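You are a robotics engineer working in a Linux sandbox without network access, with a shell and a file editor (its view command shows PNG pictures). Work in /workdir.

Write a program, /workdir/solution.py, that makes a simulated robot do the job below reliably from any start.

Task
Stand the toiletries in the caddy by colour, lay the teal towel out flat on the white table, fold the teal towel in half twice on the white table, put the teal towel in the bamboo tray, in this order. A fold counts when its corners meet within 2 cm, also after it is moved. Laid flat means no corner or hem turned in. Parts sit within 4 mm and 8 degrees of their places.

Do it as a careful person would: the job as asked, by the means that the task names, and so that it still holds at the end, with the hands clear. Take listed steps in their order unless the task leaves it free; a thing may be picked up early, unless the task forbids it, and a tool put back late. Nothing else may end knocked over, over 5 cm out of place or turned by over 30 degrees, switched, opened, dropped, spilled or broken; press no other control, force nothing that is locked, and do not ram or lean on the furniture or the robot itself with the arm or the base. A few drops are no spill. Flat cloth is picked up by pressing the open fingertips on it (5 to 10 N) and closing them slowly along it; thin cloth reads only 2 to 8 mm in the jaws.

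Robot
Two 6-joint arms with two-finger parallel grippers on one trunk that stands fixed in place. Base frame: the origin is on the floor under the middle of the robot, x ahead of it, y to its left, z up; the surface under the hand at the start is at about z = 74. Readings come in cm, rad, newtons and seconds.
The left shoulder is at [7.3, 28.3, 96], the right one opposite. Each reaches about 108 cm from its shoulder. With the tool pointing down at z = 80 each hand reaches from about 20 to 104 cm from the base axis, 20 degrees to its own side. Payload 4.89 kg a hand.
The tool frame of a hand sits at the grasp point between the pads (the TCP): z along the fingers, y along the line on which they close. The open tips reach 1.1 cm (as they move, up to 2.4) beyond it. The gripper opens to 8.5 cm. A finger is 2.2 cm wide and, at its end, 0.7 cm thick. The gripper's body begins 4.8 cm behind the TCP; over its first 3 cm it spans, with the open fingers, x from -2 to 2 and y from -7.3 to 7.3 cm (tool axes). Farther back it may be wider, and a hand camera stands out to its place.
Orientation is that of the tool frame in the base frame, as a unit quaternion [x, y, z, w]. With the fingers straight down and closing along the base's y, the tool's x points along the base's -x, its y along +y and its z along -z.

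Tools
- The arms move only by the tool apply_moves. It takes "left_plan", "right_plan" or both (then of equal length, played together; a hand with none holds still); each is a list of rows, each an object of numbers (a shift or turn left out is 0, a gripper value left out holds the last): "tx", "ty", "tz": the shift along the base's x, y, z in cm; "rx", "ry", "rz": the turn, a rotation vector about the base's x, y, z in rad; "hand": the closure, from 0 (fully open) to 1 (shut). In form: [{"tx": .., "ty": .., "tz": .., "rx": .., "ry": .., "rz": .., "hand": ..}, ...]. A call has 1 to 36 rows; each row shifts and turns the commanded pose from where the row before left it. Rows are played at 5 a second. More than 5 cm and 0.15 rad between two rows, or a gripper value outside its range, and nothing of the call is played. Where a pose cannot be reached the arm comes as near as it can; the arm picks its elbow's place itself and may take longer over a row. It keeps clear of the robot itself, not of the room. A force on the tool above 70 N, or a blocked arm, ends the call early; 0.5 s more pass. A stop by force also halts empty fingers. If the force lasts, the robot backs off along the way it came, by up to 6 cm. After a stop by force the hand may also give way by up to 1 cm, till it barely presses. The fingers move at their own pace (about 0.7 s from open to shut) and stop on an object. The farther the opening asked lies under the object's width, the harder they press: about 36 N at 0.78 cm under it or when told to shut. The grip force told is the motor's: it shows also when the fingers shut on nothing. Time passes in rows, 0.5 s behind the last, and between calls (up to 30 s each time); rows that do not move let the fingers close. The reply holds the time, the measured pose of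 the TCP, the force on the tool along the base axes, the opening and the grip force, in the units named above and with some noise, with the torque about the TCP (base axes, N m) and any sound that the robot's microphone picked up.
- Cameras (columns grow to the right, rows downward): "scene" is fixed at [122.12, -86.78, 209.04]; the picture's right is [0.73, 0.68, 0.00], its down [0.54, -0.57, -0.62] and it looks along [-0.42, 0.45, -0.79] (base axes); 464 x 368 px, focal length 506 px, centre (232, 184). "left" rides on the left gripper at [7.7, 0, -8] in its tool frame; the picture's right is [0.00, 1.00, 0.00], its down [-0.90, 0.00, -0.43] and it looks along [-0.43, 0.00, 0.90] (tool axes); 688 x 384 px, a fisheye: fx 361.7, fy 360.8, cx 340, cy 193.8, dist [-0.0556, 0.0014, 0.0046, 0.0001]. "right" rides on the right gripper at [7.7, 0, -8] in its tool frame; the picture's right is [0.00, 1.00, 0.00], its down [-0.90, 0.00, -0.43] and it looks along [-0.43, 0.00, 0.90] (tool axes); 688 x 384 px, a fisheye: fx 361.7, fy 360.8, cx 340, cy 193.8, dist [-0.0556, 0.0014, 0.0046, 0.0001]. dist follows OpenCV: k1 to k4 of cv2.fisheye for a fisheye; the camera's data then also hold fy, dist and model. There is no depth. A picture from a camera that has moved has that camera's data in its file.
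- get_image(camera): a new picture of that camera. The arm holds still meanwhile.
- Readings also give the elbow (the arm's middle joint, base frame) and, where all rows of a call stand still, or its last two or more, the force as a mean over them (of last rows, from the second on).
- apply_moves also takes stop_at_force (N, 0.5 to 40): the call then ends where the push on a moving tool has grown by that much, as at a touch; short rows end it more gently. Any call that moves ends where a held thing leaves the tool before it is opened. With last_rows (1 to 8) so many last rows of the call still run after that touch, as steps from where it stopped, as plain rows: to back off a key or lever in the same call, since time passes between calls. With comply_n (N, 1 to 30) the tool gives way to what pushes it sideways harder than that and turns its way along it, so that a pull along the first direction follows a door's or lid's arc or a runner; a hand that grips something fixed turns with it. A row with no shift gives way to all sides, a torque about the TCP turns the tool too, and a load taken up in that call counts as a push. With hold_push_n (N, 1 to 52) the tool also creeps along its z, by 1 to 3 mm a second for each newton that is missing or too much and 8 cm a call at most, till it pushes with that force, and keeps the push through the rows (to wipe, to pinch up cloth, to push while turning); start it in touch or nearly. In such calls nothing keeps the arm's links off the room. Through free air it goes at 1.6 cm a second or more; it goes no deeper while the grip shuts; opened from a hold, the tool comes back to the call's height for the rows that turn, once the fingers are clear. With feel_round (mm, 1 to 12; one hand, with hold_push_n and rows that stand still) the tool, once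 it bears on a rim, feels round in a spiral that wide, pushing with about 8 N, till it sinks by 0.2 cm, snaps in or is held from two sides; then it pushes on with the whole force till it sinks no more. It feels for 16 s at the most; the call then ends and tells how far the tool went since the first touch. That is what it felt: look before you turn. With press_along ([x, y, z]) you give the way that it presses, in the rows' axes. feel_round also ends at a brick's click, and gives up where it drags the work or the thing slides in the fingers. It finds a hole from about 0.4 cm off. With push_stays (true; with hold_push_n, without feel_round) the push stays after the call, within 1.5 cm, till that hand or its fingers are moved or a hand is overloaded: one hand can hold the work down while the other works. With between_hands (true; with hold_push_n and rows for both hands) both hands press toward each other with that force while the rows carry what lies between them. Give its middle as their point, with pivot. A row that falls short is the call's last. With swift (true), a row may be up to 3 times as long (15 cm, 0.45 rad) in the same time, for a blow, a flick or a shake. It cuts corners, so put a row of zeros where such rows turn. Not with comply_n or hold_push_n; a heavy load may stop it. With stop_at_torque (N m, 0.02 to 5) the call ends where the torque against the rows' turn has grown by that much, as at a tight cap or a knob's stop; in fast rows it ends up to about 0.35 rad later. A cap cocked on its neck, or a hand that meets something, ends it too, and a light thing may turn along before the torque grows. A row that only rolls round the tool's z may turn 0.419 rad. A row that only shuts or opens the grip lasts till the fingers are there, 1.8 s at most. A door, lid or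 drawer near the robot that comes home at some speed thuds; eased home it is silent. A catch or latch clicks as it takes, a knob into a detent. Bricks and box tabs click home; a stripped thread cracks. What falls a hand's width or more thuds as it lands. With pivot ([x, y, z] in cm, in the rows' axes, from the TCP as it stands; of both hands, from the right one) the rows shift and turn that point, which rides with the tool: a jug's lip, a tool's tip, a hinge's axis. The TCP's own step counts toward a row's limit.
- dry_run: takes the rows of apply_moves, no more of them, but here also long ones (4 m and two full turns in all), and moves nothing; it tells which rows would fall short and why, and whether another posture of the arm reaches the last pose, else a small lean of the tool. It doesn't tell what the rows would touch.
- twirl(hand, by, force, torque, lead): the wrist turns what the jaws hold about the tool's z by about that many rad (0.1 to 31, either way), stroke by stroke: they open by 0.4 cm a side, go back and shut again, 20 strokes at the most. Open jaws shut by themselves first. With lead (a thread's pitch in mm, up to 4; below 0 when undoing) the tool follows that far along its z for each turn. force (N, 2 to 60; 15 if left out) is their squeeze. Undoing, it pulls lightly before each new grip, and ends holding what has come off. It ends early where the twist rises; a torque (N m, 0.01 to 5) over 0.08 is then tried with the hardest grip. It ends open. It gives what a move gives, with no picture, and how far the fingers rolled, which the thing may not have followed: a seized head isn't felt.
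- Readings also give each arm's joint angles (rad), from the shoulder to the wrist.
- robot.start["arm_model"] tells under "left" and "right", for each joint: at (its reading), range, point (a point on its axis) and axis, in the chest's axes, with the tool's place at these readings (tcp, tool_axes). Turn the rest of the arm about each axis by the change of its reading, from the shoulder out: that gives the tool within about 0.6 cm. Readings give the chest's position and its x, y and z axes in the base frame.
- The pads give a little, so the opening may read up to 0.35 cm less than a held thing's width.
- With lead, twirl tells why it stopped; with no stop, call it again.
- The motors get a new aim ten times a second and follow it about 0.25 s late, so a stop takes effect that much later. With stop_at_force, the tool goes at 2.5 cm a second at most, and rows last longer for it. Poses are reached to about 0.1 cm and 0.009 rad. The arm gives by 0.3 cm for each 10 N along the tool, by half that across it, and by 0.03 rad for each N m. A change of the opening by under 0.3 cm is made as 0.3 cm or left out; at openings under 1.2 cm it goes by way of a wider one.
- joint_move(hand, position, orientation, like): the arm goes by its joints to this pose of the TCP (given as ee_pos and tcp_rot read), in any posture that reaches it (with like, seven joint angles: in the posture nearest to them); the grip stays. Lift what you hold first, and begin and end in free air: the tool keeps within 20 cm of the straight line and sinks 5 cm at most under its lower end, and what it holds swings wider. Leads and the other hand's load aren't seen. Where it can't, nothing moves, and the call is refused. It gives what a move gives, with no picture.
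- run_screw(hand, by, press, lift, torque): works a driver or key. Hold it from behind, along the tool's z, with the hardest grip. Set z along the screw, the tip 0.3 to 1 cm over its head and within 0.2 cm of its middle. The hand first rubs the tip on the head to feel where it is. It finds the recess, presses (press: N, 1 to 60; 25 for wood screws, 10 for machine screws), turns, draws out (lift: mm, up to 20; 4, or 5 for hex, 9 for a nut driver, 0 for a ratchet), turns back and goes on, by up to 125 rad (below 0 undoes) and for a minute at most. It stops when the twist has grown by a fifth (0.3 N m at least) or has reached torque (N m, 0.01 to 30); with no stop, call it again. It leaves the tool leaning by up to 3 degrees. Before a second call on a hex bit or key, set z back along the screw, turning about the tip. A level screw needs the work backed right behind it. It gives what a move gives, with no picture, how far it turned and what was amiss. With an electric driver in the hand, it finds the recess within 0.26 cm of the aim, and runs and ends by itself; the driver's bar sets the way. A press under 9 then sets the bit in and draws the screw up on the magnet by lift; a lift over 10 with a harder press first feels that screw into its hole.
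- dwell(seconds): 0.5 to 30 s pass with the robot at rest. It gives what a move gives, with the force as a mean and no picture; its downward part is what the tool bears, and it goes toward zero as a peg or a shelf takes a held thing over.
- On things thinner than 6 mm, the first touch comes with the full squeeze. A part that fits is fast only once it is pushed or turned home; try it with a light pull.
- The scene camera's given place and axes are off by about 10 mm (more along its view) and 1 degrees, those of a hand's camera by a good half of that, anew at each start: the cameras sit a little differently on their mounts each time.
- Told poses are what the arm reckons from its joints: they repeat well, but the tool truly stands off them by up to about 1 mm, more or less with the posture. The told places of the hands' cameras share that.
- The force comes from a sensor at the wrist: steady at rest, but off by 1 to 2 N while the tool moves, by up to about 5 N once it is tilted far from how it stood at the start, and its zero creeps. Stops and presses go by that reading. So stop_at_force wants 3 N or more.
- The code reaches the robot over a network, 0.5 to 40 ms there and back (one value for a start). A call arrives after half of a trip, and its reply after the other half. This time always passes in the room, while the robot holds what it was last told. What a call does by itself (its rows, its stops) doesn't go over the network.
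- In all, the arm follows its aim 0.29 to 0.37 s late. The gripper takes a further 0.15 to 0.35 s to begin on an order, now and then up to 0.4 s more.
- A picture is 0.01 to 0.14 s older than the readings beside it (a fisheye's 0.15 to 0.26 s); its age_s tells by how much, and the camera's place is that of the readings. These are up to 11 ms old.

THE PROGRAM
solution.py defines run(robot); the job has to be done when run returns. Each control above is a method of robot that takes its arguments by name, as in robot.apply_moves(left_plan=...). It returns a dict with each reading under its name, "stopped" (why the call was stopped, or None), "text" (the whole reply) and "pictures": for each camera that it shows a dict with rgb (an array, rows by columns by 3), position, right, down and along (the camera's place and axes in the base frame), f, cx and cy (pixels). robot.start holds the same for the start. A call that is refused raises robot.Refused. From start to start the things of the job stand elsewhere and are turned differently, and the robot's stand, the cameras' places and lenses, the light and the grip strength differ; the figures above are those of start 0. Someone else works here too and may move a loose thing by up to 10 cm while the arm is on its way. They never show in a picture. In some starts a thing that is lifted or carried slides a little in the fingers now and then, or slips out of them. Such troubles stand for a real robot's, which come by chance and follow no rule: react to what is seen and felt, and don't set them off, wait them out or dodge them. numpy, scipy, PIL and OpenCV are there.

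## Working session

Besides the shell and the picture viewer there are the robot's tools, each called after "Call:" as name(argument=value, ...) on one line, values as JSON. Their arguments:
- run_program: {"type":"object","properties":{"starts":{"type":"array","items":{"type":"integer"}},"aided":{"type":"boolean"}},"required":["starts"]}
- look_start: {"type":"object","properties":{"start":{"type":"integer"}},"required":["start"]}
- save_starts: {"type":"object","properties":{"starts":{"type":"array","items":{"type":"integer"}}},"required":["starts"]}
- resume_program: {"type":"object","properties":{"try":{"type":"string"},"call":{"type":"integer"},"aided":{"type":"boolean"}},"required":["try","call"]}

Start 0 reads:
time: 0.0
left_ee_pos: [63.74, 33.89, 104.0]
left_tcp_rot: [0.0, 1.0, 0.0, 0.0]
left_force: [0.0, 0.0, 0.0]
left_ft_torque: [0.0, 0.0, 0.0]
left_gripper_width: 8.53
left_grip_force: 0.1
left_joint angles: [-0.093, 0.206, 0.0, 1.606, 1.812, 1.571, -0.094]
left_elbow: [14.72, 42.11, 137.62]
right_ee_pos: [66.32, -24.92, 99.07]
right_tcp_rot: [0.0, 1.0, 0.0, 0.0]
right_force: [0.0, 0.0, 0.0]
right_ft_torque: [0.0, 0.0, 0.0]
right_gripper_width: 8.53
right_grip_force: 0.0
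right_joint angles: [0.061, 0.34, 0.0, 1.562, 1.902, 1.571, 0.061]
right_elbow: [20.09, -40.41, 136.11]
chest position: [-0.01, 0.01, 96.0]
chest axes: [[1.0, -0.0002, 0.0], [0.0002, 1.0, 0.0], [0.0, 0.0, 1.0]]
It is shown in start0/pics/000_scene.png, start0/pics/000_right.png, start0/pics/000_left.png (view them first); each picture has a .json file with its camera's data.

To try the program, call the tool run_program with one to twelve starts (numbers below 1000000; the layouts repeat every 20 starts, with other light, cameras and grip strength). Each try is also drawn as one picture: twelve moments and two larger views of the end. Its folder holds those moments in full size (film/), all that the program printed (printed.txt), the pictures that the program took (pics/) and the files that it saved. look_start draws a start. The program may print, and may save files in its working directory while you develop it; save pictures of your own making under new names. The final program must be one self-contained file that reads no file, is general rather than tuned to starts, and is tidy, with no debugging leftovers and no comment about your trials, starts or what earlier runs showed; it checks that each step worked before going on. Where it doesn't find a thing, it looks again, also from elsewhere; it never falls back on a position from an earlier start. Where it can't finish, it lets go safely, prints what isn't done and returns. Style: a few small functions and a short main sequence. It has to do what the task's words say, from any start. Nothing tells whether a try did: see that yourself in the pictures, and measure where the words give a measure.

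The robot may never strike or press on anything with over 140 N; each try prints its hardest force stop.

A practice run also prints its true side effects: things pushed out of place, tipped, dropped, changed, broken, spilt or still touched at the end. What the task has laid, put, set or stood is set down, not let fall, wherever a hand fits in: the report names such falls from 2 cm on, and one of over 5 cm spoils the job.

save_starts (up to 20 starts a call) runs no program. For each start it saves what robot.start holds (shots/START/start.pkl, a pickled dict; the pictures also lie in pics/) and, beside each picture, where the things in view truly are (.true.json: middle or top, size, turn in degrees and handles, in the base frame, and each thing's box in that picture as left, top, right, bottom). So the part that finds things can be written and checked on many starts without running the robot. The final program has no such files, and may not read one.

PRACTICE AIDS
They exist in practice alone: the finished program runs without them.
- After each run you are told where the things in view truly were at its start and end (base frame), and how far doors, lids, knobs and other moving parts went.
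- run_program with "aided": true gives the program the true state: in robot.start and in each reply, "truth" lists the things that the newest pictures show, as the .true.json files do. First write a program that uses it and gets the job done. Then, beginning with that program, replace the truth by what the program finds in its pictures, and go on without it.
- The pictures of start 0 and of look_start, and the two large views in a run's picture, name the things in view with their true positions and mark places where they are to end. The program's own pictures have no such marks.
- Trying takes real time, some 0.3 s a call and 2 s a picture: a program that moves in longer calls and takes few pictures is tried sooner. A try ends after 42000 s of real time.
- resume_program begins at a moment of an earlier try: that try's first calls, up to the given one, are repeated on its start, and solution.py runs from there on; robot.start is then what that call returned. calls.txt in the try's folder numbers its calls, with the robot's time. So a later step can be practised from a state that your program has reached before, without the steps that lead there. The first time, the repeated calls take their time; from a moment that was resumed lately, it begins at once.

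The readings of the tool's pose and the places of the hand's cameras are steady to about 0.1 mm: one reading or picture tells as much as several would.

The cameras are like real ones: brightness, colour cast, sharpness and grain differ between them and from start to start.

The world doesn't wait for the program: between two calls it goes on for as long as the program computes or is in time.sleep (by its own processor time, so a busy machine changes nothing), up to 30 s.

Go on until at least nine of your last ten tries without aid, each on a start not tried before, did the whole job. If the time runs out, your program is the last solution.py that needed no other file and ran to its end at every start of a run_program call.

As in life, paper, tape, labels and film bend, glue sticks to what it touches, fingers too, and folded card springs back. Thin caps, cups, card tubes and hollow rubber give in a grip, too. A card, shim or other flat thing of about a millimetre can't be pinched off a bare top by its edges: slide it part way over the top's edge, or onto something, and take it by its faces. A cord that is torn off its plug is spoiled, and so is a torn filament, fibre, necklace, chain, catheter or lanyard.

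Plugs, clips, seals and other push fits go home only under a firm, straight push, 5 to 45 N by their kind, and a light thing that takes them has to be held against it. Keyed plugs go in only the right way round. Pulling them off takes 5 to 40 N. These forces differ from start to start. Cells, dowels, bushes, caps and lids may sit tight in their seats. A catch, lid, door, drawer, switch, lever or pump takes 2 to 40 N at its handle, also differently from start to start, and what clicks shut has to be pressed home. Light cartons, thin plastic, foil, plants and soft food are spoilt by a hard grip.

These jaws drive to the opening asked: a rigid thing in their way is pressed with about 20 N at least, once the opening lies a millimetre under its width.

```bash
cd /workdir && ls -laR . | head -50 && cat start0/pics/*.json; nproc; free -g; python3 -c "import cv2, scipy, numpy, sys; print(cv2.__version__, scipy.__version__, numpy.__version__, sys.version)"; pip list 2>/dev/null
```

```text
.:
total 16
drwxr-xr-x  4 agent agent 4096 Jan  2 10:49 .
drwxr-xr-x 22 root  root  4096 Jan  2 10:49 ..
drwxr-xr-x  2 agent agent 4096 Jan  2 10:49 pics
drwxr-xr-x  3 agent agent 4096 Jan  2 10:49 start0

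./pics:
total 8
drwxr-xr-x 2 agent agent 4096 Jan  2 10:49 .
drwxr-xr-x 4 agent agent 4096 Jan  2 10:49 ..

./start0:
total 12
drwxr-xr-x 3 agent agent 4096 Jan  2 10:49 .
drwxr-xr-x 4 agent agent 4096 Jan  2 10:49 ..
drwxr-xr-x 2 agent agent 4096 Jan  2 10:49 pics

./start0/pics:
total 944
drwxr-xr-x 2 agent agent   4096 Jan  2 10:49 .
drwxr-xr-x 3 agent agent   4096 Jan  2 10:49 ..
-rw-r--r-- 1 agent agent    264 Jan  1  1970 000_left.json
-rw-r--r-- 1 agent agent 374409 Jan  1  1970 000_left.png
-rw-r--r-- 1 agent agent    269 Jan  1  1970 000_right.json
-rw-r--r-- 1 agent agent 280537 Jan  1  1970 000_right.png
-rw-r--r-- 1 agent agent    194 Jan  1  1970 000_scene.json
-rw-r--r-- 1 agent agent 286697 Jan  1  1970 000_scene.png
{"position": [56.06, 34.0, 112.01], "right": [-0.0019, 1.0, -0.0], "down": [0.9023, 0.0018, 0.431], "along": [0.431, 0.0007, -0.9023], "f": 361.7, "cx": 340.0, "cy": 193.8, "fy": 360.8, "dist": [-0.0556, 0.0014, 0.0046, 0.0001], "model": "fisheye", "age_s": 0.243}{"position": [58.67, -24.97, 107.01], "right": [-0.0015, 1.0, 0.001], "down": [0.9023, 0.0009, 0.4311], "along": [0.4311, 0.0015, -0.9023], "f": 361.7, "cx": 340.0, "cy": 193.8, "fy": 360.8, "dist": [-0.0556, 0.0014, 0.0046, 0.0001], "model": "fisheye", "age_s": 0.201}{"position": [122.12, -86.78, 209.04], "right": [0.729, 0.6845, 0.0], "down": [0.5385, -0.5735, -0.6173], "along": [-0.4225, 0.45, -0.7867], "f": 505.5, "cx": 232.0, "cy": 184.0, "age_s": 0.039}2
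               total        used        free      shared  buff/cache   available
Mem:               3           0           3           0           0           3
Swap:              0           0           0
4.12.0 1.16.1 2.3.5 3.13.15 (main, Aug  5 2026, 12:25:43) [GCC 15.3.0]
```

View /workdir/start0/pics/000_scene.png

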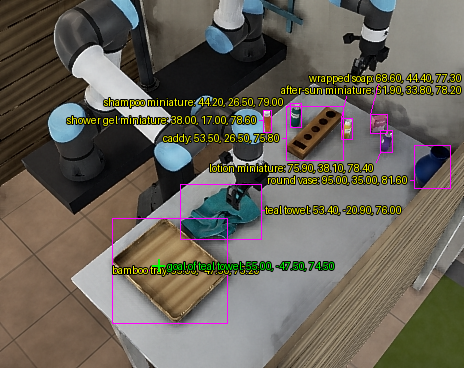

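View /workdir/start0/pics/000_right.png

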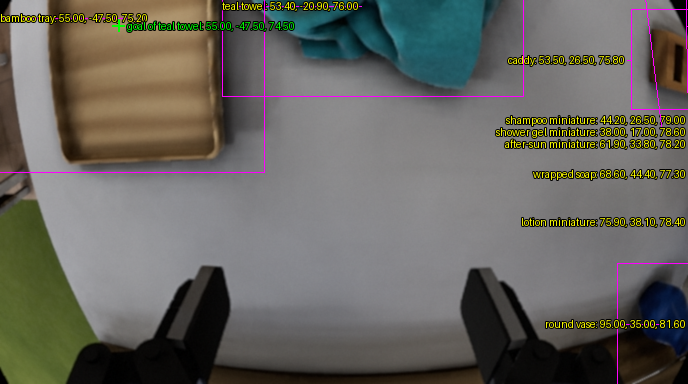

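View /workdir/start0/pics/000_left.png

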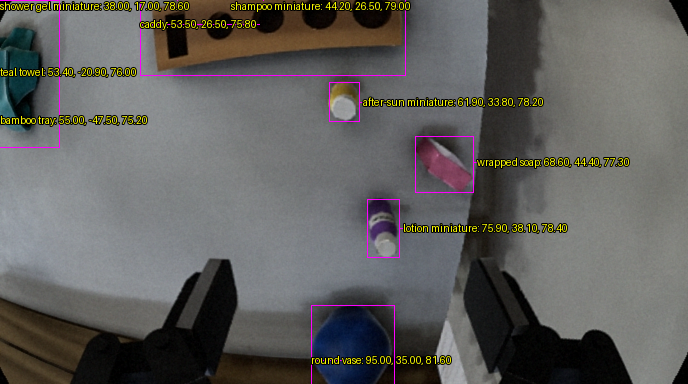

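Call:
save_starts(starts=[0,1,2,3,4,5,6,7,8,9,10,11,12,13,14,15,16,17,18,19])

```text
shots/0: start.pkl, pics/000_scene.true.json, pics/000_right.true.json, pics/000_left.true.json
shots/1: start.pkl, pics/000_scene.true.json, pics/000_right.true.json, pics/000_left.true.json
shots/2: start.pkl, pics/000_scene.true.json, pics/000_right.true.json, pics/000_left.true.json
shots/3: start.pkl, pics/000_scene.true.json, pics/000_right.true.json, pics/000_left.true.json
shots/4: start.pkl, pics/000_scene.true.json, pics/000_right.true.json, pics/000_left.true.json
shots/5: start.pkl, pics/000_scene.true.json, pics/000_right.true.json, pics/000_left.true.json
shots/6: start.pkl, pics/000_scene.true.json, pics/000_right.true.json, pics/000_left.true.json
shots/7: start.pkl, pics/000_scene.true.json, pics/000_right.true.json, pics/000_left.true.json
shots/8: start.pkl, pics/000_scene.true.json, pics/000_right.true.json, pics/000_left.true.json
shots/9: start.pkl, pics/000_scene.true.json, pics/000_right.true.json, pics/000_left.true.json
shots/10: start.pkl, pics/000_scene.true.json, pics/000_right.true.json, pics/000_left.true.json
shots/11: start.pkl, pics/000_scene.true.json, pics/000_right.true.json, pics/000_left.true.json
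shots/12: start.pkl, pics/000_scene.true.json, pics/000_right.true.json, pics/000_left.true.json
shots/13: start.pkl, pics/000_scene.true.json, pics/000_right.true.json, pics/000_left.true.json
shots/14: start.pkl, pics/000_scene.true.json, pics/000_right.true.json, pics/000_left.true.json
shots/15: start.pkl, pics/000_scene.true.json, pics/000_right.true.json, pics/000_left.true.json
shots/16: start.pkl, pics/000_scene.true.json, pics/000_right.true.json, pics/000_left.true.json
shots/17: start.pkl, pics/000_scene.true.json, pics/000_right.true.json, pics/000_left.true.json
shots/18: start.pkl, pics/000_scene.true.json, pics/000_right.true.json, pics/000_left.true.json
shots/19: start.pkl, pics/000_scene.true.json, pics/000_right.true.json, pics/000_left.true.json
```

Call:
look_start(start=1)

```text
time: 0.0
left_ee_pos: [51.79, 21.51, 106.95]
left_tcp_rot: [0.0, 1.0, 0.0, -0.001]
left_force: [0.0, 0.0, 0.0]
left_ft_torque: [0.0, 0.0, 0.0]
left_gripper_width: 8.52
left_grip_force: 0.1
left_joint angles: [0.15, -0.003, 0.0, 1.763, 1.758, 1.571, 0.15]
left_elbow: [5.81, 41.32, 138.49]
right_ee_pos: [51.48, -22.02, 107.7]
right_tcp_rot: [0.0, 1.0, -0.001, 0.0]
right_force: [0.0, 0.0, 0.0]
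right_ft_torque: [0.0, 0.0, 0.0]
right_gripper_width: 8.52
right_grip_force: 0.0
right_joint angles: [0.141, -0.019, 0.0, 1.759, 1.74, 1.573, 0.141]
right_elbow: [5.1, -41.39, 138.5]
chest position: [0.0, -0.01, 96.0]
chest axes: [[1.0, -0.0002, 0.0], [0.0002, 1.0, 0.0], [0.0, 0.0, 1.0]]
pictures: runs/002_start1/pics/000_scene.png, runs/002_start1/pics/000_right.png, runs/002_start1/pics/000_left.png
```

```bash
cd /workdir && ls shots/0 shots/0/pics && cat shots/0/pics/000_scene.true.json; echo; python3 -c "
import pickle
s=pickle.load(open('shots/0/start.pkl','rb'))
for k,v in s.items():
    if k=='pictures':
        for c,p in v.items(): print(c,{a:(b if a!='rgb' else b.shape) for a,b in p.items()})
    else: print(k,':',v)
"
```

```text
shots/0:
pics
start.pkl

shots/0/pics:
000_left.json
000_left.png
000_left.true.json
000_right.json
000_right.png
000_right.true.json
000_scene.json
000_scene.png
000_scene.true.json
{"time_s": 0.0, "things": [{"name": "caddy", "centre": [53.5, 26.5, 75.8], "size": [25.6, 7.2, 3.6], "yaw": -87.0, "tilt": 0, "foot_top_z": [74.0, 77.6], "box": [286, 106, 343, 160]}, {"name": "shampoo miniature", "centre": [44.2, 26.5, 79.0], "size": [3.6, 3.6, 10.0], "yaw": -8.0, "tilt": 0, "foot_top_z": [74.0, 84.0], "box": [290, 103, 301, 127]}, {"name": "shower gel miniature", "centre": [38.0, 17.0, 78.6], "size": [3.2, 3.2, 9.2], "yaw": -147.0, "tilt": 0, "foot_top_z": [74.0, 83.2], "box": [263, 110, 271, 132]}, {"name": "lotion miniature", "centre": [75.9, 38.1, 78.4], "size": [3.0, 3.0, 8.8], "yaw": -94.0, "tilt": 0, "foot_top_z": [74.0, 82.8], "box": [380, 130, 392, 152]}, {"name": "after-sun miniature", "centre": [61.9, 33.8, 78.2], "size": [2.8, 2.8, 8.4], "yaw": 87.0, "tilt": 0, "foot_top_z": [74.0, 82.4], "box": [341, 118, 352, 139]}, {"name":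 "wrapped soap", "centre": [68.6, 44.4, 77.3], "size": [2.2, 4.8, 6.6], "yaw": 148.0, "tilt": 0, "foot_top_z": [74.0, 80.6], "box": [370, 114, 387, 133]}, {"name": "teal towel", "centre": [53.4, -20.9, 76.0], "corners": [[62.3, -14.1, 75.2], [47.6, -11.0, 74.5], [45.0, -33.8, 74.7], [53.5, -34.4, 74.3]], "top_z": 79.2, "own_corners": [[47.6, -11.0, 74.5], [45.4, -21.9, 74.6], [45.0, -33.8, 74.7], [49.4, -13.0, 79.0]], "lies_open": 0.28, "box": [180, 184, 261, 239]}, {"name": "white table", "top": [70.0, -10.0, 74.0], "size": [118.0, 68.0], "yaw": -90.0}, {"name": "bamboo tray", "top": [55.0, -47.5, 74.5], "size": [20.6, 27.6], "yaw": -90.0}, {"name": "bamboo tray", "centre": [55.0, -47.5, 75.2], "size": [22.0, 29.0, 2.4], "yaw": -90.0, "tilt": 0, "foot_top_z": [74.0, 76.4], "box": [112, 218, 227, 323]}, {"name": "round vase", "centre": [95.0, 35.0, 81.6], "size": [11.0, 10.8, 15.2], "yaw": -90.0, "tilt": 0, "foot_top_z": [74.0, 89.2], "box": [414, 145, 450, 188]}]}
stopped : None
text : time: 0.0
left_ee_pos: [63.74, 33.89, 104.0]
left_tcp_rot: [0.0, 1.0, 0.0, 0.0]
left_force: [0.0, 0.0, 0.0]
left_ft_torque: [0.0, 0.0, 0.0]
left_gripper_width: 8.53
left_grip_force: 0.1
left_joint angles: [-0.093, 0.206, 0.0, 1.606, 1.812, 1.571, -0.094]
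left_elbow: [14.72, 42.11, 137.62]
right_ee_pos: [66.32, -24.92, 99.07]
right_tcp_rot: [0.0, 1.0, 0.0, 0.0]
right_force: [0.0, 0.0, 0.0]
right_ft_torque: [0.0, 0.0, 0.0]
right_gripper_width: 8.53
right_grip_force: 0.0
right_joint angles: [0.061, 0.34, 0.0, 1.562, 1.902, 1.571, 0.061]
right_elbow: [20.09, -40.41, 136.11]
chest position: [-0.01, 0.01, 96.0]
chest axes: [[1.0, -0.0002, 0.0], [0.0002, 1.0, 0.0], [0.0, 0.0, 1.0]]
time : 0.0
left_ee_pos : [63.74, 33.89, 104.0]
left_tcp_rot : [0.0, 1.0, 0.0, 0.0]
left_force : [0.0, 0.0, 0.0]
left_ft_torque : [0.0, 0.0, 0.0]
left_gripper_width : 8.53
left_grip_force : 0.1
left_joint angles : [-0.093, 0.206, 0.0, 1.606, 1.812, 1.571, -0.094]
left_elbow : [14.72, 42.11, 137.62]
right_ee_pos : [66.32, -24.92, 99.07]
right_tcp_rot : [0.0, 1.0, 0.0, 0.0]
right_force : [0.0, 0.0, 0.0]
right_ft_torque : [0.0, 0.0, 0.0]
right_gripper_width : 8.53
right_grip_force : 0.0
right_joint angles : [0.061, 0.34, 0.0, 1.562, 1.902, 1.571, 0.061]
right_elbow : [20.09, -40.41, 136.11]
chest position : [-0.01, 0.01, 96.0]
chest axes : [[1.0, -0.0002, 0.0], [0.0002, 1.0, 0.0], [0.0, 0.0, 1.0]]
scene {'position': array([122.12, -86.78, 209.04]), 'right': array([0.729 , 0.6845, 0.    ]), 'down': array([ 0.5385, -0.5735, -0.6173]), 'along': array([-0.4225,  0.45  , -0.7867]), 'f': 505.5, 'cx': 232.0, 'cy': 184.0, 'age_s': 0.039, 'rgb': (368, 464, 3)}
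right {'position': array([ 58.67, -24.97, 107.01]), 'right': array([-0.0015,  1.    ,  0.001 ]), 'down': array([9.023e-01, 9.000e-04, 4.311e-01]), 'along': array([ 0.4311,  0.0015, -0.9023]), 'f': 361.7, 'cx': 340.0, 'cy': 193.8, 'fy': 360.8, 'dist': array([-0.0556,  0.0014,  0.0046,  0.0001]), 'model': 'fisheye', 'age_s': 0.201, 'rgb': (384, 688, 3)}
left {'position': array([ 56.06,  34.  , 112.01]), 'right': array([-0.0019,  1.    , -0.    ]), 'down': array([0.9023, 0.0018, 0.431 ]), 'along': array([ 4.310e-01,  7.000e-04, -9.023e-01]), 'f': 361.7, 'cx': 340.0, 'cy': 193.8, 'fy': 360.8, 'dist': array([-0.0556,  0.0014,  0.0046,  0.0001]), 'model': 'fisheye', 'age_s': 0.243, 'rgb': (384, 688, 3)}
arm_model : {'left': {'at': [-0.09303, 0.20595, 0.0, 1.60658, 1.81183, 1.57027, -0.09355], 'range': [[-2.96706, 2.96706], [-1.65806, 1.95477], [0.0, 0.0], [0.03491, 2.86234], [-1.15192, 4.76475], [-2.96706, 2.96706], [-3.05433, 3.05433]], 'point': [[6.0, 42.0, 0.0], [7.28, 28.26, 0.0], [7.28, 28.26, 0.0], [14.72, 42.11, 41.6], [52.62, 45.64, 32.22], [53.8, 33.0, 32.22], [63.75, 33.92, 22.21]], 'axis': [[0.0, 0.0, -1.0], [-0.0929, 0.9957, 0.0], [0.0, 0.0, 0.0], [-0.0929, 0.9957, 0.0], [0.0929, -0.9957, 0.0], [0.9957, 0.0929, -0.0008], [0.0007, 0.0005, 1.0]], 'slides': [False, False, False, False, False, False, False], 'tcp': [63.74, 33.92, 8.0], 'tool_axes': [[-1.0, 0.0005, 0.0007], [0.0005, 1.0, -0.0005], [-0.0007, -0.0005, -1.0]]}, 'right': {'at': [0.06056, 0.34051, 0.0, 1.56277, 1.90293, 1.56992, 0.06109], 'range': [[-2.96706, 2.96706], [-1.65806, 1.95477], [0.0, 0.0], [0.03491, 2.86234], [-1.15192, 4.76475], [-2.96706, 2.96706], [-3.05433, 3.05433]], 'point': [[6.0, -42.0, 0.0], [5.16, -28.23, 0.0], [5.16, -28.23, 0.0], [20.13, -40.44, 40.06], [57.11, -38.2, 27.26], [56.34,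 -25.52, 27.26], [66.32, -24.91, 17.26]], 'axis': [[0.0, 0.0, 1.0], [-0.0606, 0.9982, 0.0], [0.0, 0.0, 0.0], [-0.0606, 0.9982, 0.0], [0.0606, -0.9982, 0.0], [-0.9982, -0.0606, 0.0004], [-0.0004, 0.0008, -1.0]], 'slides': [False, False, False, False, False, False, False], 'tcp': [66.32, -24.9, 3.05], 'tool_axes': [[-1.0, 0.0005, 0.0004], [0.0005, 1.0, 0.0008], [-0.0004, 0.0008, -1.0]]}}
```

```bash
cd /workdir && mkdir -p dev && python3 -c "
import cv2, numpy as np
for g in range(4):
    ims=[cv2.resize(cv2.imread(f'shots/{i}/pics/000_scene.png'),None,fx=1.3,fy=1.3,interpolation=cv2.INTER_CUBIC) if i<20 else None for i in range(g*6,g*6+6)]
    ims=[i if i is not None else np.zeros_like(ims[0]) for i in ims]
    for k,im in enumerate(ims): cv2.putText(im,str(g*6+k),(5,25),0,0.9,(0,255,255),2)
    cv2.imwrite(f'dev/sc{g}.png',np.vstack([np.hstack(ims[:3]),np.hstack(ims[3:])]))
"
```

```text
(no output)
```

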